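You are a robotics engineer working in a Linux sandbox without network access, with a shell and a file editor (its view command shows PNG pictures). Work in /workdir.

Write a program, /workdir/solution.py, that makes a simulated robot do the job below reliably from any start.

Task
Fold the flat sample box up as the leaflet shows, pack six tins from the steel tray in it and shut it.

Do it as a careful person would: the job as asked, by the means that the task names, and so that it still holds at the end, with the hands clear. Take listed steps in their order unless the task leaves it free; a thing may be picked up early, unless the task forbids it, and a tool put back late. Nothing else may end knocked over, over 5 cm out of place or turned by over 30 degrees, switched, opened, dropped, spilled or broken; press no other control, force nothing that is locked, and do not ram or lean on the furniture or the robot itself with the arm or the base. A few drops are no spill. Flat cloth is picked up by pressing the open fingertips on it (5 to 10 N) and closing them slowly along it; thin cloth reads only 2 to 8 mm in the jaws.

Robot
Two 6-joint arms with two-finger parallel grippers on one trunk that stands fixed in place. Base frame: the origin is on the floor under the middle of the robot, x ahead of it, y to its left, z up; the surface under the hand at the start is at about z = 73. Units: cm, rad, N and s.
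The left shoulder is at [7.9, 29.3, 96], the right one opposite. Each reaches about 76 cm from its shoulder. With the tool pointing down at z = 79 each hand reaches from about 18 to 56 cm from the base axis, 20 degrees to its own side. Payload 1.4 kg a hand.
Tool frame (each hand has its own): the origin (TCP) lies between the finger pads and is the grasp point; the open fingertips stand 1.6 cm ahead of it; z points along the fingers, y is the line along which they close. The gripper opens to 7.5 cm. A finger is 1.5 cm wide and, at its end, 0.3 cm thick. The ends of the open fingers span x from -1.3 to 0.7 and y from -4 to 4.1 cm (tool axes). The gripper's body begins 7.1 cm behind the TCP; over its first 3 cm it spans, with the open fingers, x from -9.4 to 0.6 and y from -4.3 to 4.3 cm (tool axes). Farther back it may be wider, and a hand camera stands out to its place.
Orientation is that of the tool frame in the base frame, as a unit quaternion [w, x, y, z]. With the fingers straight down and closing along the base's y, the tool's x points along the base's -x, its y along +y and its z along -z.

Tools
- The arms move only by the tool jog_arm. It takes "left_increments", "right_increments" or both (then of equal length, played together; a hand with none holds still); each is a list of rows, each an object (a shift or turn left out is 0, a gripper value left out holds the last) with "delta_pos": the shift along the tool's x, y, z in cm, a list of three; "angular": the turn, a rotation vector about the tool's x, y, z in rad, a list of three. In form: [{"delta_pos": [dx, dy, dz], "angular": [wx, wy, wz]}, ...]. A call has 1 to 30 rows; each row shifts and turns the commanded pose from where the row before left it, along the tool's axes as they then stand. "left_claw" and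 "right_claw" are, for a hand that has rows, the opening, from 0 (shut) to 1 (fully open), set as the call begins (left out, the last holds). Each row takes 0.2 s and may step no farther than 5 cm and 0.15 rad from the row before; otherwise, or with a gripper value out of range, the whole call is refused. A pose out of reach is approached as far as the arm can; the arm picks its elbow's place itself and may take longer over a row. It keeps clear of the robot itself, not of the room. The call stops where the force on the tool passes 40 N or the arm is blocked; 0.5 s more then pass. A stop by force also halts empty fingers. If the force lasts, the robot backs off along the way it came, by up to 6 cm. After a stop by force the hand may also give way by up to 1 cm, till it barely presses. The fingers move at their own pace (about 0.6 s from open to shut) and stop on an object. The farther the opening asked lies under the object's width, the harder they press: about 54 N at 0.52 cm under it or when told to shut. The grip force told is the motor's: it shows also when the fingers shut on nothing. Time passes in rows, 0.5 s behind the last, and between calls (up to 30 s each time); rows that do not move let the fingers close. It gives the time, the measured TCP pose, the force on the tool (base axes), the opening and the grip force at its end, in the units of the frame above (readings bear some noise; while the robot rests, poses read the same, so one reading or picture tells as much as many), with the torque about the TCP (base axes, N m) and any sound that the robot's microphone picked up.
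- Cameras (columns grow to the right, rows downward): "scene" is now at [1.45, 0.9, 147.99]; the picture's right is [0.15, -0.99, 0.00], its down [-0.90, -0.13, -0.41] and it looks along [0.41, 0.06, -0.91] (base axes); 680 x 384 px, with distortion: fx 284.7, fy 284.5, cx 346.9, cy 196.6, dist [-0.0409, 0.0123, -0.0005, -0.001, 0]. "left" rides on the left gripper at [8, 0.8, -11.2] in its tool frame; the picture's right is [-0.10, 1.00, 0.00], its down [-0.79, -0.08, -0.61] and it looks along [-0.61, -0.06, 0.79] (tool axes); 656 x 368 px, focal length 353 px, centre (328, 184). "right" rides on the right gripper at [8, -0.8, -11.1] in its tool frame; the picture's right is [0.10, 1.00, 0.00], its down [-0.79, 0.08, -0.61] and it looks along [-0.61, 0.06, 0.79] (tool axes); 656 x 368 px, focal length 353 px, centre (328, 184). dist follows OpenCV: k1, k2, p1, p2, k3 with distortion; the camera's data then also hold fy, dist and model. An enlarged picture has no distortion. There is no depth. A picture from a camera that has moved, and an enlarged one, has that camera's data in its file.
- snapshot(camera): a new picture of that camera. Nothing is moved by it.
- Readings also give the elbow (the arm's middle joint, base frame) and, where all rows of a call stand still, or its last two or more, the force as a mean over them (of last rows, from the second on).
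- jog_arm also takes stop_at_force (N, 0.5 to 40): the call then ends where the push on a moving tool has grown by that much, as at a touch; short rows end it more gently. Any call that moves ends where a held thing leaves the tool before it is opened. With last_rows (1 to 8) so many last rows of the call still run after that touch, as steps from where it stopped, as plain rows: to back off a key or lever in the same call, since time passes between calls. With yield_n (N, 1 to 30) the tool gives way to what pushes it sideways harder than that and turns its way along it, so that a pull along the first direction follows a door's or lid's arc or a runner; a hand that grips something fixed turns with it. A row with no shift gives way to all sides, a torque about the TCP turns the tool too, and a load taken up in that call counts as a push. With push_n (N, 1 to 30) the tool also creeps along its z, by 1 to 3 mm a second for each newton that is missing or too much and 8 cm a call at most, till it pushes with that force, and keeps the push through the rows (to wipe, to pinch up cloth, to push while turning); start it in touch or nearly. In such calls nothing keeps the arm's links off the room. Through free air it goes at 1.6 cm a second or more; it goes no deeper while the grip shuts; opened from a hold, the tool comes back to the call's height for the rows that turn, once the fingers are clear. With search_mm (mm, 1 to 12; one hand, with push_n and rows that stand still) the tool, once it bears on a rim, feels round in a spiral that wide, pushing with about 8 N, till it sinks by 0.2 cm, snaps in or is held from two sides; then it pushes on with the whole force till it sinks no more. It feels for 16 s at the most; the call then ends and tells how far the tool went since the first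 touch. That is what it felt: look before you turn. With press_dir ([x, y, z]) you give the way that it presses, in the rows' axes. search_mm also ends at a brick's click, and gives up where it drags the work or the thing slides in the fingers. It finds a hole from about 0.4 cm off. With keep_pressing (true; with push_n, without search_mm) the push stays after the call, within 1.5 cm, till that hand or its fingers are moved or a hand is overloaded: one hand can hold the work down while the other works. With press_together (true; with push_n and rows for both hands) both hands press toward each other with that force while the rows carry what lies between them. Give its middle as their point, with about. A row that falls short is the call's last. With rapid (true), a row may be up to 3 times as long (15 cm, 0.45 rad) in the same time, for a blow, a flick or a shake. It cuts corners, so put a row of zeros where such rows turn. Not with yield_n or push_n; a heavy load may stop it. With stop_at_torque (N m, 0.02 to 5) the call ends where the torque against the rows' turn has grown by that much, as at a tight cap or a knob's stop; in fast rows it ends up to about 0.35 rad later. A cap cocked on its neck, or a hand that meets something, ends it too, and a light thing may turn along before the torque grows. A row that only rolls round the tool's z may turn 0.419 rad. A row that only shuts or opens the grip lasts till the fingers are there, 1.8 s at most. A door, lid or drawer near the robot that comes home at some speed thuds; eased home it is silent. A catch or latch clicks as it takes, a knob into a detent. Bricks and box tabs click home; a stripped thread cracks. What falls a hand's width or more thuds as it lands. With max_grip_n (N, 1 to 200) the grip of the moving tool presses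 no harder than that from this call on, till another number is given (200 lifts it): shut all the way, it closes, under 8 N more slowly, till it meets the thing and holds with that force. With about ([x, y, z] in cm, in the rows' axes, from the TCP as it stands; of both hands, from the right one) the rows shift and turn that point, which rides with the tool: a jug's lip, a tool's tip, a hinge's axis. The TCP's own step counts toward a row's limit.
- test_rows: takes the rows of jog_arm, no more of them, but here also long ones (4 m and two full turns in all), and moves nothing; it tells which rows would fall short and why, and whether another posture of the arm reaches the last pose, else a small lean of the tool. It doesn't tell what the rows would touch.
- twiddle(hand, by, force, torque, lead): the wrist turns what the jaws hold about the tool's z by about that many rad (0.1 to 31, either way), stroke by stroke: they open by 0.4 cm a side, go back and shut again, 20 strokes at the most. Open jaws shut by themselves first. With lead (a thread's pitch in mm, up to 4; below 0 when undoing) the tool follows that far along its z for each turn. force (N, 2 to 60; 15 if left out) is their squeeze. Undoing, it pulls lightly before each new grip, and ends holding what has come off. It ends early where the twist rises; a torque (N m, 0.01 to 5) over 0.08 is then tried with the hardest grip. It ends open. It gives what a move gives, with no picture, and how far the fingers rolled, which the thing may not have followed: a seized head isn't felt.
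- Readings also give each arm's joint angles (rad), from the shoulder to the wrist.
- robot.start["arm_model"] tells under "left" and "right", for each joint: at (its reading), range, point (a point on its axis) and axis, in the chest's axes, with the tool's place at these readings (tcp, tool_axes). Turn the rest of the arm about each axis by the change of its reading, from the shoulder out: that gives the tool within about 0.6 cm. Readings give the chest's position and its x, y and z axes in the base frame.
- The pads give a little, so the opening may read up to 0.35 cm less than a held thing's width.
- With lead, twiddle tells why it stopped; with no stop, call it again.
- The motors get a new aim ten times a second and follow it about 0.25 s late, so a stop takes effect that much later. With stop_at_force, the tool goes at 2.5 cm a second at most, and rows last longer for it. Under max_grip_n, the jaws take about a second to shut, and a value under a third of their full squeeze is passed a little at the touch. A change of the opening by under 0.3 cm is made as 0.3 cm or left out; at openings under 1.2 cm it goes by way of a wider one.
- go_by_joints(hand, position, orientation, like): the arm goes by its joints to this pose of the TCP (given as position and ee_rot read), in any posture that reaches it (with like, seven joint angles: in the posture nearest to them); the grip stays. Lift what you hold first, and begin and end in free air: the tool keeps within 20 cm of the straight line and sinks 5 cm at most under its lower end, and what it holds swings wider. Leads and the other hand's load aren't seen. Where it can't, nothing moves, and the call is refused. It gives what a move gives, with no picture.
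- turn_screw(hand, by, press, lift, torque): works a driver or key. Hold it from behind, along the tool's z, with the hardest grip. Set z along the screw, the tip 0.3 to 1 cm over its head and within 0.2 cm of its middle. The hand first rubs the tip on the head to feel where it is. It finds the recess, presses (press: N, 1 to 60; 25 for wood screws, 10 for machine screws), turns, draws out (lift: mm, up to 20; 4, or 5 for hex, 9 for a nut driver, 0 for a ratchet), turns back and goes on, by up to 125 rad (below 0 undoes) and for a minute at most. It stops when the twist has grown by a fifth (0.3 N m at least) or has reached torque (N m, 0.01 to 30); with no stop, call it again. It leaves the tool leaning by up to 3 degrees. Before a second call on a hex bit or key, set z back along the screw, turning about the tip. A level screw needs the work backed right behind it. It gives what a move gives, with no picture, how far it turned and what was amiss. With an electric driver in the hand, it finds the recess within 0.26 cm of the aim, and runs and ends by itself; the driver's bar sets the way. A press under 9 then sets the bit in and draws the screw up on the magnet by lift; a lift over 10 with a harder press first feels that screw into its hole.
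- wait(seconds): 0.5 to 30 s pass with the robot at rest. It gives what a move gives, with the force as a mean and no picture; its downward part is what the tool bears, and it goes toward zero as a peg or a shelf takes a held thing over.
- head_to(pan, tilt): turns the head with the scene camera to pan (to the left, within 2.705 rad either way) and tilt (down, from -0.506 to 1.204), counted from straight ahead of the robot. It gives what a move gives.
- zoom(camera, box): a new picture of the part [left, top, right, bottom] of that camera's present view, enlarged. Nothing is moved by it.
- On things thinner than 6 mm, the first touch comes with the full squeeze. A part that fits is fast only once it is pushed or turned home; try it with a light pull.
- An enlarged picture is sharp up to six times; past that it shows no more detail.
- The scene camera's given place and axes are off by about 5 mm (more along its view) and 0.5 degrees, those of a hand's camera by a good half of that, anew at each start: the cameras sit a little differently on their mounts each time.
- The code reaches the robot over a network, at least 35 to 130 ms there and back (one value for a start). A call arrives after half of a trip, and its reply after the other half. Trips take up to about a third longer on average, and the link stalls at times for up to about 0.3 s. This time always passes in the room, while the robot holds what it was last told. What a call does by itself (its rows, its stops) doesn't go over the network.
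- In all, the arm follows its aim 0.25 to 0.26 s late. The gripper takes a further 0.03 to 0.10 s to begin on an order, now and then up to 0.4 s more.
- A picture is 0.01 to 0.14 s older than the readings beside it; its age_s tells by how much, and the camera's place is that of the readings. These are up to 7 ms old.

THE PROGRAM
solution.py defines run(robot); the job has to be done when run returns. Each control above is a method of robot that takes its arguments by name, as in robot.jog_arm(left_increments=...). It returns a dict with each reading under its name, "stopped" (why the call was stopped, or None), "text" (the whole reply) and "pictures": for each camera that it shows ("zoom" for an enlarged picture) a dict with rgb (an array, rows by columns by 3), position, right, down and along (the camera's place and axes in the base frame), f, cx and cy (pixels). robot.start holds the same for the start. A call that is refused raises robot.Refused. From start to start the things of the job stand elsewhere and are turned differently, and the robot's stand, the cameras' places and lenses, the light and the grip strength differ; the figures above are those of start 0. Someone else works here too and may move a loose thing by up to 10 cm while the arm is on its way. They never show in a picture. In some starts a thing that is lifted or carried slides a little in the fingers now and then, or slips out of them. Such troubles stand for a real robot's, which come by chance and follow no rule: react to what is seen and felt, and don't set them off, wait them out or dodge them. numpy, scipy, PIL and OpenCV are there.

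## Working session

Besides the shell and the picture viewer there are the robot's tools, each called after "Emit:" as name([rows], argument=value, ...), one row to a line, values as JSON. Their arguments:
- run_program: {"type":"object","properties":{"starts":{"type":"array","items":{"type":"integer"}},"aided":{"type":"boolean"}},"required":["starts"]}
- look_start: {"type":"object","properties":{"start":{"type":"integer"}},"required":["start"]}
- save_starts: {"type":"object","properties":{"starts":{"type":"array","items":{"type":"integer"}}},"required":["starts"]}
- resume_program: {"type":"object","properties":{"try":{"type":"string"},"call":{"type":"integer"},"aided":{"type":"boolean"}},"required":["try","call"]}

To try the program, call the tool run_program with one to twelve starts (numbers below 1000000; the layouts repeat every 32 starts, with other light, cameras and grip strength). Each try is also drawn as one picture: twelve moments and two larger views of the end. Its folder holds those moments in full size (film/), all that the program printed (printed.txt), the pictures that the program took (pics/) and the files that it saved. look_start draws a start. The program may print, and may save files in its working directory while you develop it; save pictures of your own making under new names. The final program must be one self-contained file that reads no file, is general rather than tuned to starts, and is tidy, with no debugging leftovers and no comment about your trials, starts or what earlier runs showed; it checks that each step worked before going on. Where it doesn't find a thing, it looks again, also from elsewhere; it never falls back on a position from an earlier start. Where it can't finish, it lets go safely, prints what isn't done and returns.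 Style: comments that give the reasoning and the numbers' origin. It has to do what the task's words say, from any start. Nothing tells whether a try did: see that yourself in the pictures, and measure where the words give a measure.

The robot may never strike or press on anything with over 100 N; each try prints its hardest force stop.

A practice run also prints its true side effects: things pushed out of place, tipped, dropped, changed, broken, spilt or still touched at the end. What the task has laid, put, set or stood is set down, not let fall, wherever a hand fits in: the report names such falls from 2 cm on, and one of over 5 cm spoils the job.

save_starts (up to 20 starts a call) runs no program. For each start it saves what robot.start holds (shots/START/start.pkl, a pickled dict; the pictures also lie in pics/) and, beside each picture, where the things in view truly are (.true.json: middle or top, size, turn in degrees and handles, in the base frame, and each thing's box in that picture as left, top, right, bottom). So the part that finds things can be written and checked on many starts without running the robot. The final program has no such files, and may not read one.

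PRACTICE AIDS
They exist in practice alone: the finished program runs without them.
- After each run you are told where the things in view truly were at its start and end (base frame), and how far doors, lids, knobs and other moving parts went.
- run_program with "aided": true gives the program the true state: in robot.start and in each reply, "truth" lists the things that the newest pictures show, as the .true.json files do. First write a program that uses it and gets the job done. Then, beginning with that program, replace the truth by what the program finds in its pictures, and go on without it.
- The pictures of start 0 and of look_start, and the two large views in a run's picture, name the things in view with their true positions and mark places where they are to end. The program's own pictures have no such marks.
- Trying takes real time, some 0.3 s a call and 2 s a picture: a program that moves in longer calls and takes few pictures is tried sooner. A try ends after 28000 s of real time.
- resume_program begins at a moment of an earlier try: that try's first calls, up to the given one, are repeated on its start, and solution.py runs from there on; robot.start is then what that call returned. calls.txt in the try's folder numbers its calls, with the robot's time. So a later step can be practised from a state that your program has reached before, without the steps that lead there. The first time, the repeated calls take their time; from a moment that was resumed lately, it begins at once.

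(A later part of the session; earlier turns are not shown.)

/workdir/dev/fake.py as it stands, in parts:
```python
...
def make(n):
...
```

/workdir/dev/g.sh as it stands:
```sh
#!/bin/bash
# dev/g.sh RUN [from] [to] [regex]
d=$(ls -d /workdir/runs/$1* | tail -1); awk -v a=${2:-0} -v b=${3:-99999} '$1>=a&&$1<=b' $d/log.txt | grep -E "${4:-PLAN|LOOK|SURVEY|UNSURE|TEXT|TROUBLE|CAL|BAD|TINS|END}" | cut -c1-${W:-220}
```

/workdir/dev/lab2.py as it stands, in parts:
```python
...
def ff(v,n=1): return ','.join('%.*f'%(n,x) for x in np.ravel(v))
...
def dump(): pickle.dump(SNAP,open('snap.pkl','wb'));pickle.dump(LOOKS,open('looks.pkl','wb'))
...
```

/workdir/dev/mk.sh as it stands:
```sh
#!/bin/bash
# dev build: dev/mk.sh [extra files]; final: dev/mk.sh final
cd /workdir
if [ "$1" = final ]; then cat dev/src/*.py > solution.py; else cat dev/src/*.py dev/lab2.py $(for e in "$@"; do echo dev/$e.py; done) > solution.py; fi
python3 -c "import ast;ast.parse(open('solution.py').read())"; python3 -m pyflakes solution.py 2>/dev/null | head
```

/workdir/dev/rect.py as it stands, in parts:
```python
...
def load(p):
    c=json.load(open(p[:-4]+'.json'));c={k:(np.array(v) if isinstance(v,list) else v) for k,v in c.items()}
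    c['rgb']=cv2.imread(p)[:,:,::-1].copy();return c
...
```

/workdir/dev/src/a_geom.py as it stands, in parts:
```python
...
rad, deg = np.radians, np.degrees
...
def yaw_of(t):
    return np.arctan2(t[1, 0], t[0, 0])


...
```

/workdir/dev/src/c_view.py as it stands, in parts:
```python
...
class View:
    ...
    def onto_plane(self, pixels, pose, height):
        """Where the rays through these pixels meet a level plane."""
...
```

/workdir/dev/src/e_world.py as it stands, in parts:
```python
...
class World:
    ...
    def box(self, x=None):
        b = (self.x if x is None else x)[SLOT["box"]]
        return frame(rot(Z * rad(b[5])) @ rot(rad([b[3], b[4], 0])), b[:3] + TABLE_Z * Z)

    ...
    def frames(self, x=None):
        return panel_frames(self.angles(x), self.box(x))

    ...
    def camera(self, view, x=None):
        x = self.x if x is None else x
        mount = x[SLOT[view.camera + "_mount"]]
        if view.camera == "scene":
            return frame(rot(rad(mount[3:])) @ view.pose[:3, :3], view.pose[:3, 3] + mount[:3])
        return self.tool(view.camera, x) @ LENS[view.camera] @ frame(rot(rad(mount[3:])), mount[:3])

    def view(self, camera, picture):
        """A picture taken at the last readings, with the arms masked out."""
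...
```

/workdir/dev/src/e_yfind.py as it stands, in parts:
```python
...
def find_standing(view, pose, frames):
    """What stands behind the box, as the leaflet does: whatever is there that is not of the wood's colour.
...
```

```bash
cd /workdir && cat /tmp/fa.txt | tail -2 | cut -c1-200; pgrep -af fake; tail -5 /tmp/fka/log11.txt; python3 - <<'E'
import json,glob
for n in (0,7,11,13,21):
    T=[t for f in glob.glob('/workdir/shots/%d/pics/*.true.json'%n) for d in [json.load(open(f))] for t in (d if isinstance(d,list) else d['things'])]
    print(n,{t['name']:{k:v for k,v in t.items() if k not in('name','box')} for t in T if t['name'] not in('tin',) and not t['name'].startswith('flat sample box ')})
E
```

```text
9 e 25 39,-16,22 OK 435 calls 21s ['dr36.5,-21.0,22.0', 'sr41.0,-21.0,6.0', 'sr39.5,-21.0,-1.0'] []
10 e 25 38,-23,3 OK 404 calls 22s ['dr41.0,-21.0,3.0', 'sr39.5,-21.0,-1.0', 'sr41.0,-21.0,6.0', 'sr39.5,-21.0,6.0'] []
10469 timeout 560 python3 dev/fake.py a 0 1 2 4 5 8 9 10 11 13
110 l tip 3.3,15.7,-1.5 z 0.04,0.03,-1.00 e -0.0,-0.0,-0.0 F 0,0,0 M -0.03,-0.02,0.01 w 0.0 0
111 l tip 3.2,15.6,3.5 z 0.04,0.03,-1.00 e -0.0,-0.0,-0.0 F 0,0,0 M -0.03,-0.02,0.01 w 0.0 0
112 l tip -7.5,58.9,24.4 z 0.00,0.00,-1.00 e -0.0,-0.0,-0.0 F 0,0,0 M -0.03,-0.02,0.01 w 0.0 0
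113 r tip -4.1,-25.1,24.4 z 0.00,-0.00,-1.00 e -0.0,-0.0,0.0 F 0,0,0 M 0.01,-0.01,0.01 w 3.6 0
113 STEP folding the far front ear in t=127 real=246
0 {'flat sample box': {'centre': [35.2, -18.2, 73.1], 'size': [19.3, 15.3, 0.3], 'yaw': -163.0, 'tilt': 0, 'foot_top_z': [73.0, 73.3]}, 'steel tray': {'centre': [40.9, 16.2, 73.6], 'size': [16.0, 24.0, 1.2], 'yaw': -23.0, 'tilt': 0, 'foot_top_z': [73.0, 74.2]}}
7 {'flat sample box': {'centre': [48.8, -17.4, 73.1], 'size': [19.3, 15.3, 0.3], 'yaw': -149.0, 'tilt': 0, 'foot_top_z': [73.0, 73.3]}}
11 {'flat sample box': {'centre': [33.4, -8.3, 73.1], 'size': [19.3, 15.3, 0.3], 'yaw': -167.0, 'tilt': 0, 'foot_top_z': [73.0, 73.3]}, 'steel tray': {'centre': [34.1, 27.7, 73.6], 'size': [16.0, 24.0, 1.2], 'yaw': 61.0, 'tilt': 0, 'foot_top_z': [73.0, 74.2]}}
13 {'flat sample box': {'centre': [47.1, -26.9, 73.1], 'size': [19.3, 15.3, 0.3], 'yaw': -145.0, 'tilt': 0, 'foot_top_z': [73.0, 73.3]}}
21 {'flat sample box': {'centre': [35.1, -16.9, 73.1], 'size': [19.3, 15.3, 0.3], 'yaw': 158.0, 'tilt': 0, 'foot_top_z': [73.0, 73.3]}, 'steel tray': {'centre': [33.6, 15.3, 73.6], 'size': [16.0, 24.0, 1.2], 'yaw': -99.0, 'tilt': 0, 'foot_top_z': [73.0, 74.2]}}
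```

```bash
cd /workdir && pkill -f fake.py; grep -E "PLAN|TROUBLE|STEP" /tmp/fka/log11.txt | tail -20; cat dev/src/e_world.py dev/src/c_view.py
```

```text
24 STEP raising the near side t=29 real=172
24 PLAN near right along 0 flip 1 skew 0 back 3.0 top 120
32 STEP raising the near side t=35 real=172
32 PLAN near right along 0 flip 1 skew 0 back 4.6 top 138
44 STEP raising the far side t=45 real=172
44 PLAN far right along 2.5 flip -1 skew 0 back 2.1 top 44
51 STEP raising the far side t=51 real=172
51 PLAN far right along 2.5 flip -1 skew 0 back 2.2 top 79
58 STEP raising the far side t=57 real=172
58 PLAN far right along 0 flip -1 skew 0 back 3.0 top 120
66 STEP raising the far side t=63 real=173
66 PLAN far right along 0 flip -1 skew 0 back 4.6 top 138
78 STEP folding the far back ear in t=73 real=173
78 PLAN slide right at -10,0,4 z 0.1,0.0,-1.0 | at -11,0,8 z 0.1,0.0,-1.0 to 36.5,-21.0,-1.0
85 PLAN right m-1.4 z -0.2,0.4,-0.9 | at -5,15,2 z 0.0,0.0,-1.0
95 STEP folding the near back ear in t=101 real=178
95 PLAN right m-0.6 z 0.1,0.2,-1.0 | at 3,15,2 z 0.0,0.0,-1.0
107 STEP folding the far front ear in t=119 real=179
107 TROUBLE the hands can't reach the box for this ['fold_ear', 'arrange']
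113 STEP folding the far front ear in t=127 real=246


# ---------------------------------------------------------------- what is where
TABLE_Z = 73.0
HANDS = ("left", "right")


def blocks(**sizes):
    ends = np.cumsum(list(sizes.values()))
    return {name: np.arange(end - size, end) for (name, size), end in zip(sizes.items(), ends)}


# The state, in cm and degrees. A joint truly stands at its reading plus a fixed
# offset plus a small play that changes as it moves; a mount is a camera's error.
SLOT = blocks(box=6, creases=len(CREASES), scene_mount=6, left_offset=6, left_play=6, left_mount=6,
              right_offset=6, right_play=6, right_mount=6)
SLOT.update({name: SLOT["creases"][[k]] for k, name in enumerate(CREASES)})
PLAY = np.array([0.12, 0.12, 0.15, 0.3, 0.3, 0.2])
# The hand cameras' places in their tool frames; the pictures' own are noisy.
LENS = {hand: frame(Rotation.from_matrix(np.array([[0.098 * s, -0.787, -0.609], [0.995, 0.078 * s, 0.059 * s],
                                                   [0, -0.612, 0.791]])).as_matrix(), [8.0, -0.79 * s, -11.2])
        for hand, s in SIGN.items()}


def carried_by(crease):
    """For each panel: does it turn with this crease?"""
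    def hangs(name):
        return name is not None and (name == crease or hangs(NET[name].parent))
    return np.array([hangs(name) for name in NET])


CARRIED = {name: carried_by(name) for name in CREASES}


def twists(pose_of, x, slots):
    """How a pose moves (shift at the origin, turn) per unit of each of these state values."""
    back, result = inverse(pose_of(x)), []
    for k in slots:
        nudged = x.copy()
        nudged[k] += 1e-4
        d = (pose_of(nudged) @ back) / 1e-4
        result.append([*d[:3, 3], d[2, 1], d[0, 2], d[1, 0]])
    return np.array(result).T


class World:
    """A Kalman filter over the box, its creases, and the errors of arms and cameras."""

    def __init__(self):
        spread = np.zeros(SLOT["right_mount"][-1] + 1)
        spread[SLOT["box"]] = 1
        spread[SLOT["creases"]] = 0.3
        spread[SLOT["scene_mount"]] = [0.5, 0.5, 0.8, 0.5, 0.5, 0.5]
        for hand in HANDS:
            spread[SLOT[hand + "_offset"]] = [1.0, 1.3, 1.5, 3.0, 2.0, 2.0]
            spread[SLOT[hand + "_play"]] = PLAY
            spread[SLOT[hand + "_mount"]] = [0.2, 0.2, 0.25, 0.3, 0.3, 0.3]
        self.x, self.cov = np.zeros(len(spread)), np.diag(spread ** 2)
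        self.joints, self.opening = {}, {}

    def assume(self, name, value, spread):
        """Forget what was known of a part of the state, and take this instead."""
        slots = SLOT[name]
        self.cov[slots, :] = self.cov[:, slots] = 0
        self.cov[slots, slots] = np.square(spread)
        self.x[slots] = value

    def doubt(self, name, spread):
        self.cov[SLOT[name], SLOT[name]] += np.square(spread)

    def put_box(self, pose, shift):
        """The box lies on the table within about shift cm of this pose."""
        self.assume("box", [*pose[:2, 3], 0, 0, 0, deg(yaw_of(pose))], [shift, shift, 0.03, 0.1, 0.1, 1 + 2.5 * shift])

    def supposing(self, shape, pose=None, shift=0.6, wander=3.0):
        """A copy in which some creases are about at the angles of shape, and the box about at pose.

        The other folded creases may have wandered by so many degrees, as they do whenever the card is handled.
        """
        world = copy(self)
        world.x, world.cov = self.x.copy(), self.cov.copy()
        for name, angle in self.angles().items():
            if name in shape:
                world.assume(name, shape[name], 3 if name in ("rim", "inner") else 5)
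            else:
                k = SLOT[name][0]
                world.cov[k, k] = max(world.cov[k, k], (wander if abs(angle) > 3 else 0.3) ** 2)
        if pose is not None:
            world.put_box(pose, shift)
        return world

    def note_readings(self, reply):
        for hand in HANDS:
            q = np.delete(reply[hand + "_joint angles"], 2)
            # The play is new after about half a radian of travel.
            keep = np.exp(-np.abs(q - self.joints.get(hand, q)) / 0.5)
            slots = SLOT[hand + "_play"]
            self.x[slots] *= keep
            self.cov[slots, :] *= keep[:, None]
            self.cov[:, slots] *= keep
            self.cov[slots, slots] += PLAY ** 2 * (1 - keep ** 2)
            self.joints[hand], self.opening[hand] = q, reply[hand + "_grip_width"]

    def box(self, x=None):
        b = (self.x if x is None else x)[SLOT["box"]]
        return frame(rot(Z * rad(b[5])) @ rot(rad([b[3], b[4], 0])), b[:3] + TABLE_Z * Z)

    def angles(self, x=None):
        return dict(zip(CREASES, (self.x if x is None else x)[SLOT["creases"]]))

    def frames(self, x=None):
        return panel_frames(self.angles(x), self.box(x))

    def joint_error(self, hand, q, x):
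        return rad(x[SLOT[hand + "_offset"]] + x[SLOT[hand + "_play"]] + sag(hand, q))

    def true_joints(self, hand, x=None):
        return self.joints[hand] + self.joint_error(hand, self.joints[hand], self.x if x is None else x)

    def tool(self, hand, x=None):
        """Where the tool truly is."""
        return arm_chain(hand, self.true_joints(hand, x))[0]

    def reading_for(self, hand, pose):
        """The pose to command for the tool to be truly at this one."""
        q = arm_angles(hand, pose)[0]
        return arm_chain(hand, q - self.joint_error(hand, q, self.x))[0] @ inverse(arm_chain(hand, q)[0]) @ pose

    def pose_for(self, hand, reading):
        q = arm_angles(hand, reading)[0]
        return arm_chain(hand, q + self.joint_error(hand, q, self.x))[0] @ inverse(arm_chain(hand, q)[0]) @ reading

    def camera(self, view, x=None):
        x = self.x if x is None else x
        mount = x[SLOT[view.camera + "_mount"]]
        if view.camera == "scene":
            return frame(rot(rad(mount[3:])) @ view.pose[:3, :3], view.pose[:3, 3] + mount[:3])
        return self.tool(view.camera, x) @ LENS[view.camera] @ frame(rot(rad(mount[3:])), mount[:3])

    def view(self, camera, picture):
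        """A picture taken at the last readings, with the arms masked out."""
        view = View(camera, picture)
        pose = self.camera(view)
        for hand in HANDS:
            pieces = arm_pieces(hand, self.true_joints(hand), self.opening[hand])
            for piece in pieces[:5] if hand == camera else pieces:
                view.hide(piece, pose, grow=12 if hand == camera else 3)
        return view

    def edge_slopes(self, view, x, index, normal):
        """Pixels of these edge points, and how they move along their normals with the state."""
        frames, pose = self.frames(x), self.camera(view, x)
        points = place_cuts(frames, index)[0]
        pixels = view.project(points, pose)
        pull = np.column_stack([np.sum((view.project(points + 0.01 * e, pose) - pixels) * normal, 1) / 0.01 for e in (X, Y, Z)])
        wrench = np.hstack([pull, np.cross(points, pull)])
        slope = np.zeros((len(index), len(x)))
        slope[:, SLOT["box"]] = wrench @ twists(self.box, x, SLOT["box"])
        for name in CREASES:
            axis = rad(frames[name][:3, :3] @ NET[name].axis)
            twist = np.r_[np.cross(apply(frames[name], NET[name].pivot), axis), axis]
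            slope[:, SLOT[name][0]] = (wrench @ twist) * CARRIED[name][CUT_PANEL[index]]
        slots = np.concatenate([SLOT[key] for key in SLOT if key.startswith(view.camera + "_")])
        slope[:, slots] = -wrench @ twists(lambda at: self.camera(view, at), x, slots)
        return pixels, slope

    def silhouette(self, view):
        """The area (square cm) of card that this view should show, and that over which its green says otherwise."""
        pose, frames = self.camera(view), self.frames()
        pixels = np.mgrid[4:view.size[0]:8, 4:view.size[1]:8].reshape(2, -1).T
        pixels = pixels[view.shows(pixels)]
        if not len(pixels):
            return 0.0, 0.0
        table = view.onto_plane(pixels, pose, TABLE_Z)
        share = first_panel_hit(frames, pose[:3, 3], table)
        card = np.isfinite(share)
        beside = np.all(np.abs(apply(inverse(frames["floor"]), table)[:, :2] - [0, -6.5]) < [19, 30], 1)
        area = (8 * np.minimum(share, 1) * ((table - pose[:3, 3]) @ pose[:3, 2]) / view.focal[0]) ** 2
        return area[card].sum(), area[(card | beside) & (card != view.green(pixels[None])[0])].sum()

    def fit(self, view, start=None, rounds=9):
        """Move the state till the model's cut edges lie on those seen (iterated Kalman update).

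        Each edge is looked for only as far off as the state's doubt allows, and
        counts the less the farther it lies from what the others say.
        """
        x = (self.x if start is None else start).copy()
        prior = np.linalg.inv(self.cov)
        cov = self.cov
        for turn in range(rounds):
            expected, _, normal = visible_cuts(view, self.camera(view, x), self.frames(x))
            pixels, slope = self.edge_slopes(view, x, expected, normal)
            reach = np.clip(2.5 * np.sqrt(np.sum(slope @ cov * slope, 1)) + 2.5, 3, 45)
            offset = find_edges(view, pixels, normal, reach)
            index, offset, slope, reach = (a[~np.isnan(offset)] for a in (expected, offset, slope, reach))
            step = np.zeros(len(x))
            for scale in (1.0, 0.6, 0.4, 0.3, 0.25):
                # Neighbouring points share their errors, hence a noise of as much as 1.8 pixels.
                trust = (1 + ((slope @ step - offset) / (scale * reach)) ** 2) ** (-1 if turn < 4 else -2) / 1.8 ** 2
                weight = prior + slope.T @ (slope * trust[:, None])
                step = np.linalg.solve(weight, prior @ (self.x - x) + slope.T @ (trust * offset))
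            x += step
            cov = np.linalg.inv(weight) + self.cov * 0.25 ** (turn + 1) * (turn < rounds - 3)
        world = copy(self)
        world.x, world.cov = x, (cov + cov.T) / 2
        return Fit(world, view, expected, index[np.abs(slope @ step - offset) < 1.5], (x - self.x) @ prior @ (x - self.x))


class Fit:
    """A world fitted to a view, and how well it explains that view."""

    def __init__(self, world, view, expected, found, strain):
        self.world, self.expected, self.found = world, expected, found
        self.card, self.wrong = world.silhouette(view)
        self.agrees = self.wrong < 0.15 * self.card + 5
        self.good = self.agrees and len(found) >= max(12, 0.6 * len(expected))
        self.score = len(found) - 0.7 * (len(expected) - len(found)) - 0.5 * self.wrong - 0.3 * strain

    def doubts(self, name):
        """Are most of the edges missing that this crease should bring into view?"""
        expected, found = (CARRIED[name][CUT_PANEL[index]].sum() for index in (self.expected, self.found))
        return found < 0.5 * expected - 2

    def differs(self, other):
        return np.abs(self.world.x - other.world.x)[SLOT["creases"]].max() > 12


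# ---------------------------------------------------------------- pictures
class View:
    """One picture, with its camera's pose (camera to base) and lens."""

    def __init__(self, camera, picture):
        self.camera = camera
        self.rgb = np.asarray(picture["rgb"], np.float32)
        r = np.column_stack([picture["right"], picture["down"], picture["along"]])
        self.pose = frame(Rotation.from_matrix(r).as_matrix(), picture["position"])
        self.focal = np.array([picture["f"], picture.get("fy", picture["f"])])
        self.centre = np.array([picture["cx"], picture["cy"]]) - 0.5  # as array indices
        self.dist = np.array(picture.get("dist", np.zeros(5)), float)
        self.size = np.array(self.rgb.shape[1::-1])
        smooth = cv2.GaussianBlur(self.rgb, (0, 0), 0.7)
        # Green minus red is linear in a mixed pixel, so it places an edge truly;
        # divided by the brightness it tells card (0.2) from wood (-0.07) and greys (0).
        self.excess = smooth[..., 1] - smooth[..., 0]
        self.level = smooth[..., 1] + smooth[..., 0] + 10
        self.hidden = self.bare = np.zeros(self.excess.shape, np.uint8)  # for the card, and for the tins

    def project(self, points, pose):
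        local = apply(inverse(pose), points)
        xy = np.clip(local[..., :2] / np.maximum(local[..., 2:], 1e-2), -3, 3)
        if self.dist.any():
            k1, k2, p1, p2, k3 = self.dist
            x, y = xy[..., 0], xy[..., 1]
            r2 = x * x + y * y
            gain = 1 + r2 * (k1 + r2 * (k2 + r2 * k3))
            xy = np.stack([x * gain + 2 * p1 * x * y + p2 * (r2 + 2 * x * x),
                           y * gain + p1 * (r2 + 2 * y * y) + 2 * p2 * x * y], -1)
        return xy * self.focal + self.centre

    def onto_plane(self, pixels, pose, height):
        """Where the rays through these pixels meet a level plane."""
        xy = (np.asarray(pixels, float).reshape(-1, 2) - self.centre) / self.focal
        if self.dist.any():
            xy = cv2.undistortPoints(xy[:, None], np.eye(3), self.dist)[:, 0]
        rays = np.column_stack([xy, np.ones(len(xy))]) @ pose[:3, :3].T
        eye = pose[:3, 3]
        return eye + rays * ((height - eye[2]) / np.minimum(rays[:, 2:], -1e-3))

    @staticmethod
    def sample(image, pixels):
        at = np.asarray(pixels, np.float32)
        flat = at.reshape(-1, at.shape[-2], 2)
        values = cv2.remap(image, flat[..., 0], flat[..., 1], cv2.INTER_LINEAR, borderMode=cv2.BORDER_REPLICATE)
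        return values.reshape(at.shape[:-1] + image.shape[2:])

    def shows(self, pixels, mask=None):
        inside = np.all((pixels > 3) & (pixels < self.size - 4), -1)
        index = np.clip(pixels, 0, self.size - 1).astype(int)
        return inside & ((self.hidden if mask is None else mask)[index[..., 1], index[..., 0]] == 0)

    def green(self, pixels):
        return self.sample(self.excess, pixels) > GREEN * self.sample(self.level, pixels)

    def hide(self, points, pose, grow):
        """Mark the picture of a convex body, given by its corners, as not telling anything."""
        local = apply(inverse(pose), points)
        if (local[:, 2] > 1).sum() >= 3:
            hull = cv2.convexHull(self.project(points[local[:, 2] > 1], pose).astype(np.int32))
            cv2.fillConvexPoly(self.hidden, hull, 1)
            cv2.polylines(self.hidden, [hull], True, 1, 2 * grow)


GREEN = 0.09  # between the card's 0.2 and the 0.04 that a colour cast gives to grey


def first_panel_hit(frames, eye, targets):
    """For rays from the eye through the targets: the nearest panel's share of the way (inf: none)."""
    nearest = np.full(len(targets), np.inf)
    for name, panel in NET.items():
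        back = inverse(frames[name])
        start, rays = apply(back, eye), (targets - eye) @ back[:3, :3].T
        face = CARD if start[2] > CARD / 2 else 0.0
        share = (face - start[2]) / np.where(np.abs(rays[:, 2]) < 1e-9, 1e-9, rays[:, 2])
        hit = (share > 0) & (panel.outside(start + share[:, None] * rays) < 0)
        nearest = np.where(hit, np.minimum(nearest, share), nearest)
    return nearest


def place_cuts(frames, index):
    stack = np.array(list(frames[name] for name in NET))[CUT_PANEL[index]]
    turn = stack[:, :3, :3]
    return [np.einsum("nij,nj->ni", turn, CUT_POINT[index]) + stack[:, :3, 3],
            np.einsum("nij,nj->ni", turn, CUT_OUT[index]), np.einsum("nij,nj->ni", turn, CUT_FACE[index])]


def visible_cuts(view, pose, frames):
    """The cut edges at which this view should show green turning into something else.

    Gives their indices, pixels and outward directions in the picture. The cut
    itself is brown, so an edge shows against other card too if the cut faces the eye.
    """
    index = np.arange(len(CUT_PANEL))
    points, out, face = place_cuts(frames, index)
    eye = pose[:3, 3]
    sight = unit(eye - points)
    pixels = view.project(points, pose)
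    keep = (np.sum(face * sight, 1) > 0.12) & view.shows(pixels)
    index, points, out, face, sight, pixels = (a[keep] for a in (index, points, out, face, sight, pixels))
    along = unit(view.project(points + 0.05 * np.cross(out, face), pose) - pixels + 1e-9)
    normal = np.column_stack([along[:, 1], -along[:, 0]])
    normal *= np.sign(np.sum(normal * (view.project(points + 0.05 * out, pose) - pixels), 1))[:, None]
    distance = np.linalg.norm(eye - points, axis=1)
    pixel_size = distance / view.focal[0]
    unblocked = first_panel_hit(frames, eye, points - 0.1 * out) > 1 - 0.25 / distance
    cut_shows = CARD * np.sum(out * sight, 1) > 1.6 * pixel_size
    beside = points + (normal @ pose[:3, :2].T) * np.maximum(3 * pixel_size, 0.12)[:, None]
    on_table = np.isinf(first_panel_hit(frames, eye, beside))
    keep = unblocked & (cut_shows | on_table)
    return index[keep], pixels[keep], normal[keep]


def edge_strength(view, pixels, normal, reach):
    """Along each normal, at every pixel within reach: how clearly green ends there (0 to 1)."""
    steps = np.arange(-reach - 3, reach + 4)
    line = pixels[:, None] + steps[None, :, None] * normal[:, None]
    excess, level = view.sample(view.excess, line), view.sample(view.level, line)
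    inner = (excess[:, :-6] + excess[:, 1:-5]) / (level[:, :-6] + level[:, 1:-5])
    fall = (excess[:, 2:-4] - excess[:, 4:-2]) / np.minimum(level[:, 1:-5], 400)
    outer = np.minimum(excess[:, 4:-2] / level[:, 4:-2], excess[:, 5:-1] / level[:, 5:-1])
    good = (inner > GREEN) & (outer < 0.7 * inner) & view.shows(line[:, 1:-5]) & view.shows(line[:, 5:-1])
    return np.where(good, np.maximum(fall, 0), 0.0)


def find_edges(view, pixels, normal, reach):
    """The nearest clear end of the green along each normal, each within its reach: pixels, or nan."""
    if not len(pixels):
        return np.zeros(0)
    widest = int(np.ceil(reach.max())) + 1
    strength = edge_strength(view, pixels, normal, widest)
    peak = (strength[:, 1:-1] >= strength[:, :-2]) & (strength[:, 1:-1] >= strength[:, 2:]) & (strength[:, 1:-1] > 0.035)
    offsets = np.arange(-widest + 1, widest)
    share = np.abs(offsets) / reach[:, None]
    merit = np.where(peak & (share <= 1), np.minimum(strength[:, 1:-1], 0.1) * np.exp(-2 * share ** 2), 0)
    best = merit.argmax(1)
    rows = np.arange(len(best))
    a, b, c = strength[rows, best], strength[rows, best + 1], strength[rows, best + 2]
    fine = np.where((a > 0) & (c > 0), 0.5 * (a - c) / np.minimum(a - 2 * b + c, -1e-6), 0)
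    return np.where(merit.max(1) > 0, offsets[best] + fine, np.nan)
```

View /workdir/shots/11/pics/000_scene.png

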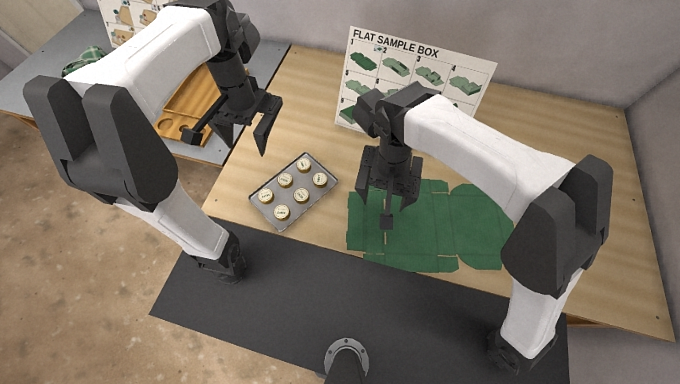

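```bash
cd /workdir && cat > /tmp/st.py <<'E'
import sys;sys.argv=['x','m'];exec(open('/workdir/dev/fake.py').read().split("if __name__")[0])
out={}
for n in range(32):
    s=make(n);p=s.robot.start['pictures']['scene'];v=s.world.view('scene',p)
    st=find_standing(v,s.world.camera(v),s.world.frames());B=s.world.box()
    out[n]=[k.outline for k in st]
    print(n,ff([*B[:2,3],deg(yaw_of(B))],0),[ff([*k.outline.min(0),*k.outline.max(0)],0)+' near '+ff(k.outline[k.outline[:,0].argmin()],0) for k in st])
pickle.dump(out,open('/workdir/dev/standing.pkl','wb'))
E
python3 /tmp/st.py
```

```text
0 35,-18,17 []
1 46,-3,-15 []
2 46,-8,-16 ['77,-50,99,-16 near 77,-44']
3 49,-10,2 []
4 51,-14,8 []
5 41,-16,-7 []
6 43,-10,-6 ['62,8,96,17 near 62,11', '88,-37,96,-24 near 88,-33']
7 49,-17,31 []
8 40,-9,26 ['68,-7,93,0 near 68,0']
9 39,-16,22 ['62,-14,92,10 near 62,7']
10 38,-23,3 ['66,-19,92,7 near 66,-10']
11 33,-8,13 ['62,11,87,27 near 62,14']
12 48,-20,2 ['76,-12,101,1 near 76,-4']
13 47,-27,35 ['66,-32,101,-3 near 66,-7']
14 45,-5,-25 ['67,-5,99,10 near 67,-2']
15 44,-13,-6 ['64,-15,98,2 near 64,1']
16 37,-9,-8 []
17 44,-16,14 []
18 42,-26,-4 []
19 44,-16,-27 ['70,-16,98,-4 near 70,-4']
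20 54,-14,-29 ['72,-6,108,14 near 72,7']
21 35,-17,-22 []
22 42,-8,-4 []
23 46,-27,-6 ['61,-24,100,-7 near 61,-11']
24 40,-14,13 []
25 44,-6,-27 ['70,6,98,21 near 70,7']
26 49,-25,-4 []
27 51,-24,-28 ['71,-25,105,-8 near 71,-10']
28 52,-25,6 ['72,-26,106,-9 near 72,-10']
29 52,-13,-3 []
30 44,-30,9 ['63,-42,98,-11 near 63,-21']
31 49,-10,-27 []
```

```bash
cd /workdir && cat > /tmp/st.py <<'E'
import sys;sys.argv=['x','m'];exec(open('/workdir/dev/fake.py').read().split("if __name__")[0])
s=make(11);p=s.robot.start['pictures']['scene'];v=s.world.view('scene',p)
print(v.onto_plane([[335,126]],s.world.camera(v),73),v.onto_plane([[352,26],[498,63]],s.world.camera(v),100))
E
python3 /tmp/st.py; dev/mk.sh
```

```text
[[62.51 22.79 73.  ]] [[ 77.74  21.11 100.  ]
 [ 73.18 -20.47 100.  ]]
```

Emit:
run_program(starts=[3,11], aided=true)

```text
start 3: the program ran to its end; ended at 376 s after 252 calls; force stops 1, the hardest at 40 N; side effects: none; picture: runs/057_start3/film.png
truly, at the start (base frame, cm): flat sample box middle [48.9, -9.9, 73.1], turned -178.0 degrees; tin middle [56.9, 20.7, 74.5], turned -114.0 degrees; flat sample box inside top [48.9, -10.1, 73.3], turned -178.0 degrees; tin middle [62.4, 15.5, 74.5], turned -68.0 degrees; tin middle [67.6, 21.0, 74.5], turned -91.0 degrees; tin middle [51.3, 25.9, 74.5], turned -160.0 degrees; tin middle [62.1, 26.2, 74.5], turned -137.0 degrees; tin middle [56.5, 31.4, 74.5], turned 177.0 degrees; flat sample box right front ear middle [36.4, -0.1, 73.1], turned to -0.0 degrees (shut 90.0, open 0.0); flat sample box right side middle [36.8, -10.3, 73.1], turned to 0.0 degrees (shut 90.0, open 0.0); flat sample box right back ear middle [37.1, -20.4, 73.1], turned to 0.0 degrees (shut 90.0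, open 0.0); flat sample box front wall middle [48.5, 0.2, 73.1], turned to -0.0 degrees (shut 90.0, open 0.0); flat sample box wall top middle [48.4, 3.0, 73.1], turned to -0.0 degrees (shut 90.0, open 0.0); flat sample box inner wall middle [48.4, 5.7, 73.1], turned to 0.0 degrees (shut 90.0, open 0.0); flat sample box back wall middle [49.2, -20.1, 73.1], turned to -0.0 degrees (shut 90.0, open 0.0); flat sample box right lid wing middle [38.5, -30.3, 73.1], turned to 0.0 degrees (shut 90.0, open 0.0)
truly, at the end (base frame, cm): flat sample box middle [38.7, -21.1, 73.2], turned -173.0 degrees; tin middle [56.9, 20.7, 74.5], turned -114.0 degrees; flat sample box inside top [38.7, -21.3, 73.3], turned -173.0 degrees; tin middle [62.4, 15.5, 74.5], turned -68.0 degrees; tin middle [67.6, 21.0, 74.5], turned -91.0 degrees; tin middle [51.3, 25.9, 74.5], turned -160.0 degrees; tin middle [62.1, 26.2, 74.5], turned -137.0 degrees; tin middle [56.5, 31.4, 74.5], turned 177.0 degrees; flat sample box right lid wing middle [30.2, -42.4, 73.2], turned to 0.0 degrees (shut 90.0, open 0.0); flat sample box lid middle [41.1, -40.7, 73.1], turned to 0.2 degrees (shut 90.0, open 0.0); flat sample box lid flap middle [42.3, -49.8, 73.2], turned to 0.0 degrees (shut 90.0, open 0.0); flat sample box right back ear middle [32.5, -29.7, 75.9], turned to 81.0 degrees (shut 90.0, open 0.0); flat sample box back wall middle [40.0, -31.2, 73.2], turned to 0.1 degrees (shut 90.0, open 0.0); flat sample box left back ear middle [46.9, -28.0, 75.9], turned to 80.8 degrees (shut 90.0, open 0.0); flat sample box left lid wing middle [52.2, -39.7, 73.2], turned to 0.0 degrees (shut 90.0, open 0.0); flat sample box right side middle [28.8, -22.4, 75.6], turned to 83.1 degrees (shut 90.0,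 open 0.0)
truly, parts that move: flat sample box right front ear turns from 90 (shut) to 0 (open) degrees: -0 at the start, -22.3 to -0 on the way, -7.9 at the end; flat sample box right side turns from 90 (shut) to 0 (open) degrees: 0 at the start, 0 to 147 on the way, 83.1 at the end; flat sample box right back ear turns from 90 (shut) to 0 (open) degrees: 0 at the start, -22.5 to 154.6 on the way, 81 at the end; flat sample box front wall turns from 90 (shut) to 0 (open) degrees: -0 at the start, -1.2 to 0.6 on the way, -1.1 at the end; flat sample box wall top turns from 90 (shut) to 0 (open) degrees: -0 at the start, -0.5 to 0.5 on the way, 0.3 at the end; flat sample box inner wall turns from 90 (shut) to 0 (open) degrees: 0 at the start, -0.1 to 0.8 on the way, 0.6 at the end; flat sample box back wall turns from 90 (shut) to 0 (open) degrees: -0 at the start, -0.6 to 0.2 on the way, 0.1 at the end; flat sample box right lid wing turns from 90 (shut) to 0 (open) degrees: 0 at the start, 0 to 0 on the way, 0 at the end
While raising the far side: stopped in row 6 (right hand): the force on the tool passed its limit at 40 N (the readings are from after the stop); the commanded pose is now the measured one.
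While folding the far front ear in: the hands can't reach the box for this.
While folding the far front ear in: the hands can't reach the box for this.
While folding the far front ear in: the hands can't reach the box for this.
While folding the far front ear in: the hands can't reach the box for this.
While folding the far front ear in: the hands can't reach the box for this.
Failed at folding the far front ear in. Not done: folding the far front ear in; folding the near front ear in; doubling the front wall; locking the tabs; folding the far wing in; folding the near wing in; folding the flap in; pressing the far back ear home; pressing the near back ear home; packing the tins; shutting the lid.

start 11: the program ran to its end; ended at 506 s after 316 calls; force stops 0; side effects: none; picture: runs/057_start11/film.png
truly, at the start (base frame, cm): flat sample box middle [33.4, -8.3, 73.1], turned -167.0 degrees; tin middle [25.6, 28.1, 74.5], turned 103.0 degrees; flat sample box inside top [33.5, -8.5, 73.3], turned -167.0 degrees; tin middle [29.3, 34.7, 74.5], turned 126.0 degrees; tin middle [35.9, 31.0, 74.5], turned 80.0 degrees; tin middle [42.6, 27.3, 74.5], turned 34.0 degrees; tin middle [38.9, 20.7, 74.5], turned 11.0 degrees; tin middle [32.3, 24.4, 74.5], turned 57.0 degrees; flat sample box front wall middle [31.1, 1.6, 73.1], turned to -0.0 degrees (shut 90.0, open 0.0); flat sample box wall top middle [30.5, 4.3, 73.1], turned to -0.0 degrees (shut 90.0, open 0.0); flat sample box inner wall middle [29.8, 6.9, 73.1], turned to 0.0 degrees (shut 90.0, open 0.0); flat sample box right front ear middle [19.3, -1.1, 73.1], turned to -0.0 degrees (shut 90.0, open 0.0); flat sample box right side middle [21.7, -11.1, 73.1], turned to 0.0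 degrees (shut 90.0, open 0.0); flat sample box left front ear middle [42.9, 4.5, 73.1], turned to -0.0 degrees (shut 90.0, open 0.0); steel tray middle [34.1, 27.7, 73.6], turned 61.0 degrees; flat sample box left side middle [45.2, -5.5, 73.1], turned to 0.0 degrees (shut 90.0, open 0.0)
truly, at the end (base frame, cm): flat sample box middle [37.3, -19.4, 73.2], turned -167.0 degrees; tin middle [25.6, 28.1, 74.5], turned 103.0 degrees; flat sample box inside top [37.4, -19.6, 73.3], turned -167.0 degrees; tin middle [29.3, 34.7, 74.5], turned 126.0 degrees; tin middle [35.9, 31.0, 74.5], turned 80.0 degrees; tin middle [42.6, 27.3, 74.5], turned 34.0 degrees; tin middle [38.9, 20.7, 74.5], turned 11.0 degrees; tin middle [32.3, 24.4, 74.5], turned 57.0 degrees; flat sample box right lid wing middle [30.9, -41.4, 73.2], turned to 0.1 degrees (shut 90.0, open 0.0); steel tray middle [34.1, 27.7, 73.6], turned 61.0 degrees; flat sample box lid flap middle [43.6, -47.6, 73.2], turned to 0.0 degrees (shut 90.0, open 0.0); flat sample box lid middle [41.6, -38.7, 73.1], turned to 0.1 degrees (shut 90.0, open 0.0); flat sample box right back ear middle [32.0, -28.5, 75.9], turned to 81.6 degrees (shut 90.0, open 0.0); flat sample box back wall middle [39.5, -29.3, 73.2], turned to 0.0 degrees (shut 90.0, open 0.0); flat sample box left back ear middle [46.2, -25.4, 76.0], turned to 80.3 degrees (shut 90.0, open 0.0); flat sample box left lid wing middle [52.5, -36.6, 73.2], turned to 0.2 degrees (shut 90.0, open 0.0)
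truly, parts that move: flat sample box front wall turns from 90 (shut) to 0 (open) degrees: -0 at the start, -2.5 to 0.6 on the way, -0.5 at the end; flat sample box wall top turns from 90 (shut) to 0 (open) degrees: -0 at the start, -0.4 to 0.6 on the way, -0.2 at the end; flat sample box inner wall turns from 90 (shut) to 0 (open) degrees: 0 at the start, -0.1 to 1.3 on the way, 0.6 at the end; flat sample box right front ear turns from 90 (shut) to 0 (open) degrees: -0 at the start, -26.6 to 159.5 on the way, 81.6 at the end; flat sample box right side turns from 90 (shut) to 0 (open) degrees: 0 at the start, 0 to 148.5 on the way, 84.1 at the end; flat sample box left front ear turns from 90 (shut) to 0 (open) degrees: -0 at the start, -15.3 to 150.7 on the way, 80.3 at the end; flat sample box left side turns from 90 (shut) to 0 (open) degrees: 0 at the start, 0 to 144.3 on the way, 81.5 at the end; flat sample box lid flap turns from 90 (shut) to 0 (open) degrees: 0 at the start, 0 to 0 on the way, 0 at the end
While raising the near side: the right hand's camera does not see the box as the head's did.
While raising the near side: the right hand's camera does not see the box as the head's did.
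While doubling the front wall: the hands can't reach the box for this.
While doubling the front wall: the hands can't reach the box for this.
While doubling the front wall: the hands can't reach the box for this.
While doubling the front wall: the hands can't reach the box for this.
While doubling the front wall: the hands can't reach the box for this.
While doubling the front wall: the hands can't reach the box for this.
While doubling the front wall: the hands can't reach the box for this.
While doubling the front wall: the hands can't reach the box for this.
While doubling the front wall: the hands can't reach the box for this.
While doubling the front wall: the hands can't reach the box for this.
While doubling the front wall: the hands can't reach the box for this.
While doubling the front wall: the hands can't reach the box for this.
While doubling the front wall: the hands can't reach the box for this.
While doubling the front wall: the hands can't reach the box for this.
Failed at doubling the front wall. Not done: doubling the front wall; locking the tabs; folding the far wing in; folding the near wing in; folding the flap in; pressing the far back ear home; pressing the near back ear home; packing the tins; shutting the lid.
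```

```bash
cd /workdir; W=200 dev/g.sh 057_start3 | awk '!(/SURVEY|TINS/ && c[$2]++>7)' | head -70
```

```text
4 SURVEY  320/329 w14/1055 s309 box 49.0,-9.9,1.8 48.9,-9.9,2.0 
5 TINS 6 edge 34.8 tray 60,24,137 stand ['72,-47,102,5'] loose 6 packed []
5 PLAN drag right at 0,0,2 z -0.0,0.0,-1.0 to 44.0,-21.0,1.8
11 CAL r 109/123 w7/513 s92 box 47.9,-10.0,1.5 48.9,-9.9,2.0 
24 SURVEY  312/321 w13/1061 s301 box 44.6,-18.8,1.3 45.8,-18.8,2.0 
25 TINS 6 edge 33.5 tray 59,24,136 stand ['71,-46,98,5'] loose 6 packed []
25 PLAN drag right at 0,0,2 z 0.0,-0.0,-1.0 to 42.5,-21.0,1.3
36 SURVEY  311/320 w16/1069 s299 box 43.6,-19.7,1.5 44.7,-19.7,2.0 
37 TINS 6 edge 33.5 tray 59,24,136 stand ['71,-46,97,5'] loose 6 packed []
37 PLAN near right along 0 flip 1 skew 0 back 2.1 top 44
50 LOOK r 72/73 w2/275 s72 box 43.7,-19.6,0.8 44.9,-19.7,2.0 near=18/16
50 PLAN near right along -2.5 flip -1 skew 0 back 2.2 top 80
62 LOOK r 91/94 w2/321 s86 box 44.3,-20.0,1.9 45.6,-19.7,2.0 near=26/28
62 PLAN near right along 0 flip -1 skew 12 back 2.4 top 93
73 LOOK r 55/56 w4/319 s55 box 44.2,-19.9,1.8 45.6,-19.8,2.0 near=48/47
73 PLAN near right along 0 flip -1 skew 0 back 3.6 top 120
84 LOOK r 72/73 w1/326 s73 box 44.2,-20.0,1.7 45.5,-19.8,2.0 near=60/60
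84 PLAN near right along 2.5 flip -1 skew 12 back 4.4 top 138
99 LOOK r 42/42 w6/317 s41 box 43.8,-20.3,2.0 45.0,-19.7,2.0 near=83/83 nearF=-8/-8 nearB=-8/-8
99 PLAN slide right at -10,0,4 z 0.1,0.0,-1.0 | at -11,0,8 z 0.1,0.0,-1.0 to 41.0,-21.0,6.0
109 SURVEY  304/315 w27/973 s285 box 40.9,-20.5,5.8 42.2,-20.6,6.0 near=82/82 nearF=-8 nearB=-8/-8
110 TINS 6 edge 33.2 tray 59,24,136 stand ['70,-45,94,5'] loose 6 packed []
110 PLAN far right along 0 flip -1 skew 0 back 2.1 top 44
126 LOOK r 88/88 w3/315 s89 box 40.6,-20.5,6.3 42.0,-20.7,7.0 far=19/17 near=83 nearF=-8 nearB=-8
126 PLAN far right along 0 flip -1 skew 0 back 2.2 top 81
137 LOOK r 87/87 w2/295 s87 box 39.9,-20.7,7.2 41.2,-20.8,7.0 far=32/30 near=83 nearF=-8 nearB=-8
137 PLAN far right along 0 flip -1 skew 0 back 2.7 top 120
145 TEXT ['stopped in row 6 (right hand): the force on the tool passed its limit at 40 N (the readings are from after the stop); the commanded pose is now the measured one']
145 TROUBLE stopped in row 6 (right hand): the force on the tool passed its limit at 40 N (the readings are from after the stop); the commanded pose is now the measured one ['raise_side', 'fold_in_jaw
151 SURVEY  283/288 w31/1000 s263 r218 box 37.8,-21.3,9.2 39.1,-21.4,10.0 far=32 near=81/82 nearF=-8 nearB=-8/-8
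152 TINS 6 edge 33.2 tray 59,24,136 stand ['70,-44,91,5'] loose 6 packed []
152 PLAN far right along 0 flip -1 skew 0 back 2.7 top 120
164 LOOK r 93/93 w2/303 s94 box 37.8,-21.2,9.1 39.2,-21.4,10.0 far=56/55 near=83/82 nearF=-7 nearB=-8
164 PLAN far right along 0 flip -1 skew 0 back 4.1 top 120
176 LOOK r 96/97 w3/324 s96 box 37.9,-21.2,9.2 39.2,-21.3,10.0 far=60/60 near=82/82 nearF=-8 nearB=-8
176 PLAN far right along 0 flip -1 skew 0 back 4.4 top 138
193 LOOK r 79/81 w3/298 s78 box 37.8,-21.2,9.0 39.3,-21.3,9.0 far=82/82 farF=-8/-6 farB=-8/-6 near=83/82 nearF=-8 nearB=-8
193 PLAN right m0.6 z -0.1,0.0,-1.0 | at 3,15,2 z -0.0,-0.0,-1.0
201 CAL l 155/160 w23/427 s138 box 38.0,-21.2,8.9 39.3,-21.3,9.0 far=82 farF=-7/-6 farB=-8 near=82/82 nearF=-8/-8 nearB=-8/-8
215 LOOK r 83/86 w7/369 s79 r71 box 37.4,-21.4,6.9 38.7,-21.2,7.0 far=83/82 farF=-7/-6 farB=80/81 near=82 nearF=-8/-8 nearB=-8
215 PLAN right m0.0 z 0.2,0.2,-1.0 | at 3,15,2 z 0.0,0.0,-1.0
235 UNSURE 79/119 w19/548 s40 r56 box 37.5,-21.6,6.7 38.7,-21.1,7.0 far=82 farF=-7 farB=81/81 near=82/83 nearF=-8 nearB=-8/81
236 SURVEY  290/296 w30/945 s273 r260 box 37.4,-21.1,6.6 38.7,-21.1,7.0 far=82 farF=-8 farB=80/81 near=83/83 nearF=-8 nearB=80/81
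237 TINS 6 edge 33.2 tray 59,24,136 stand ['70,-44,91,5'] loose 6 packed []
237 TROUBLE the hands can't reach the box for this ['fold_ear', 'arrange']
239 SURVEY  289/296 w31/945 s271 box 37.5,-21.1,6.6 38.7,-21.1,7.0 far=82 farF=-8 farB=80/81 near=83/83 nearF=-8 nearB=81/81
240 TINS 6 edge 33.2 tray 59,24,136 stand ['70,-44,91,5'] loose 6 packed []
240 TROUBLE the hands can't reach the box for this ['fold_ear', 'arrange']
242 SURVEY  289/296 w31/945 s271 box 37.5,-21.1,6.6 38.7,-21.1,7.0 far=82 farF=-8 farB=80/81 near=83/83 nearF=-8 nearB=81/81
243 TINS 6 edge 33.2 tray 59,24,136 stand ['70,-44,91,5'] loose 6 packed []
243 TROUBLE the hands can't reach the box for this ['fold_ear', 'arrange']
246 TROUBLE the hands can't reach the box for this ['fold_ear', 'arrange']
249 TROUBLE the hands can't reach the box for this ['fold_ear', 'arrange']
252 END real=709
```

```bash
cd /workdir && W=200 dev/g.sh 057_start11 | awk '!(/SURVEY|TINS|TROUBLE/ && c[$2]++>7)' | head -80
```

```text
4 SURVEY  269/281 w35/1116 s242 r240 box 33.3,-8.2,13.2 33.4,-8.3,13.0 nearF=80
5 TINS 6 edge 19.5 tray 34,28,151 stand ['58,-25,87,28'] loose 6 packed []
5 PLAN drag right at 0,0,2 z -0.0,0.0,-1.0 to 41.0,-21.0,13.2
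9 CAL r 111/151 w29/488 s66 box 33.3,-8.2,13.2 33.4,-8.3,13.0 nearF=80/-0
9 TROUBLE the right hand's camera does not see the box as the head's did ['raise_side', 'shift_box', 'drag', 'hold', 'approach', 'calibrate']
14 SURVEY  271/283 w36/1121 s247 box 33.2,-8.2,13.2 33.4,-8.3,13.0 nearF=80
15 TINS 6 edge 19.5 tray 34,28,151 stand ['58,-25,87,28'] loose 6 packed []
15 PLAN drag right at 0,0,2 z -0.0,0.0,-1.0 to 41.0,-21.0,13.2
19 CAL r 108/146 w29/493 s64 box 33.2,-8.2,13.2 33.4,-8.3,13.0 nearF=80/-0
19 TROUBLE the right hand's camera does not see the box as the head's did ['raise_side', 'shift_box', 'drag', 'hold', 'approach', 'calibrate']
24 SURVEY  270/282 w34/1114 s247 box 33.2,-8.1,13.2 33.4,-8.3,13.0 nearF=80
25 TINS 6 edge 19.5 tray 34,28,151 stand ['58,-25,87,28'] loose 6 packed []
25 PLAN drag right at 0,0,2 z -0.0,0.0,-1.0 to 41.0,-21.0,13.2
31 CAL r 131/135 w5/488 s122 box 33.4,-8.4,13.5 33.4,-8.3,13.0 nearF=78
44 SURVEY  286/286 w40/1067 s268 box 39.9,-19.0,8.5 40.0,-19.0,8.0 nearF=78
45 TINS 6 edge 19.5 tray 34,28,151 stand ['58,-26,93,26'] loose 6 packed []
45 PLAN near right along 0 flip 1 skew 0 back 2.1 top 44
58 LOOK r 56/68 w4/290 s44 box 39.9,-19.2,8.3 40.0,-18.9,8.0 near=18/15 nearF=79/-0
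58 PLAN near right along 0 flip 1 skew 0 back 2.2 top 80
71 UNSURE 44/58 w8/271 s28 r26 box 40.0,-19.1,8.1 40.5,-18.9,8.0 near=17/33 nearF=79
72 SURVEY  269/278 w27/1040 s251 box 40.4,-18.9,7.8 40.5,-18.9,8.0 near=33/33 nearF=79
73 TINS 6 edge 19.5 tray 34,28,151 stand ['58,-26,94,27'] loose 6 packed []
73 PLAN near right along -2.5 flip 1 skew 0 back 2.7 top 120
84 LOOK r 48/61 w6/271 s38 r17 box 40.1,-19.3,7.6 40.5,-18.9,8.0 near=63/60 nearF=79/-0
84 PLAN near right along 0 flip 1 skew 0 back 4.7 top 138
102 UNSURE 66/76 w7/285 s54 r59 box 40.2,-19.2,7.5 40.3,-18.9,8.0 near=63/84 nearF=80 nearB=0/-10
103 SURVEY  303/306 w28/987 s289 r249 box 40.2,-18.9,7.9 40.3,-18.9,8.0 near=83/84 nearF=-10 nearB=-10/-10
104 TINS 6 edge 19.5 tray 34,28,151 stand ['59,-26,94,27'] loose 6 packed []
104 PLAN far right along 2.5 flip -1 skew 0 back 2.1 top 44
120 LOOK r 86/86 w4/301 s86 box 40.1,-19.4,7.8 40.3,-18.9,8.0 far=18/17 near=84/83 nearF=-10 nearB=-10
120 PLAN far right along 0 flip -1 skew 0 back 2.2 top 80
132 LOOK r 81/83 w4/289 s78 box 38.5,-19.9,10.1 38.6,-19.4,10.0 far=28/26 near=85 nearF=-10 nearB=-10
132 PLAN far right along 0 flip -1 skew 0 back 2.5 top 120
144 LOOK r 81/81 w3/282 s77 box 36.8,-20.2,11.8 36.9,-19.7,12.0 far=32/31 near=85 nearF=-10 nearB=-10
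144 PLAN far right along 0 flip -1 skew 0 back 2.7 top 120
156 LOOK r 87/87 w4/302 s86 box 36.9,-20.3,11.8 36.9,-19.7,12.0 far=54/53 near=84 nearF=-9 nearB=-10
156 PLAN far right along 0 flip -1 skew 0 back 4.0 top 120
168 LOOK r 88/88 w2/327 s89 box 36.8,-20.2,11.9 37.0,-19.7,12.0 far=59/59 near=83/82 nearF=-10 nearB=-10
168 PLAN far right along 0 flip -1 skew 0 back 4.3 top 138
184 LOOK r 76/80 w4/306 s69 r37 box 36.9,-20.2,11.5 37.1,-19.7,12.0 far=80/81 farF=-3/-3 farB=-4/-3 near=83/82 nearF=-10 nearB=-10
184 PLAN right m0.6 z -0.2,-0.0,-1.0 | at -0,15,2 z -0.0,0.0,-1.0
192 CAL l 86/93 w24/531 s68 box 36.7,-20.0,12.0 37.1,-19.7,12.0 far=80/81 farF=-3/-3 farB=-4 near=82/82 nearF=-11/-10 nearB=-9/-10
207 LOOK r 84/84 w6/406 s83 r70 box 36.6,-20.0,11.8 37.1,-19.7,12.0 far=81/81 farF=-3/-3 farB=80/80 near=83 nearF=-11/-10 nearB=-10
207 PLAN right m0.0 z 0.2,0.2,-1.0 | at 0,15,2 z 0.0,-0.0,-1.0
229 UNSURE 80/84 w17/567 s67 r71 box 36.9,-19.9,11.9 37.1,-19.7,12.0 far=81 farF=-3 farB=80/80 near=83 nearF=-11 nearB=-10/82
230 SURVEY  270/272 w31/952 s255 r239 box 36.9,-19.6,11.9 37.1,-19.7,12.0 far=81 farF=-4 farB=80/80 near=83 nearF=-11 nearB=81/82
231 TINS 6 edge 19.2 tray 34,28,151 stand ['58,-25,90,26'] loose 6 packed []
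231 PLAN right m0.2 z -0.2,-0.0,-1.0 | at -5,16,2 z -0.1,-0.7,-0.7
251 UNSURE 60/62 w8/299 s53 r57 box 36.8,-20.0,11.8 37.6,-19.5,13.0 far=81 farF=-3 farB=80/80 near=84/84 nearF=-12 nearB=81/82
252 SURVEY  272/279 w31/931 s253 r242 box 37.5,-19.4,14.0 37.6,-19.5,13.0 far=81 farF=81 farB=80/80 near=83/84 nearF=-12 nearB=82/82
253 TINS 6 edge 19.2 tray 34,28,151 stand ['58,-25,91,26'] loose 6 packed []
253 PLAN right m-0.8 z 0.0,-0.2,-1.0 | at 8,15,2 z -0.3,-0.4,-0.9
272 UNSURE 56/59 w17/352 s44 r47 box 37.3,-19.2,13.7 37.3,-19.4,13.0 far=82 farF=82 farB=80/80 near=84 nearF=-10 nearB=82/82
274 TROUBLE the hands can't reach the box for this ['double_front', 'fold_in_jaws', 'arrange']
277 TROUBLE the hands can't reach the box for this ['double_front', 'fold_in_jaws', 'arrange']
280 TROUBLE the hands can't reach the box for this ['double_front', 'fold_in_jaws', 'arrange']
283 TROUBLE the hands can't reach the box for this ['double_front', 'fold_in_jaws', 'arrange']
286 TROUBLE the hands can't reach the box for this ['double_front', 'fold_in_jaws', 'arrange']
289 TROUBLE the hands can't reach the box for this ['double_front', 'fold_in_jaws', 'arrange']
316 END real=978
```

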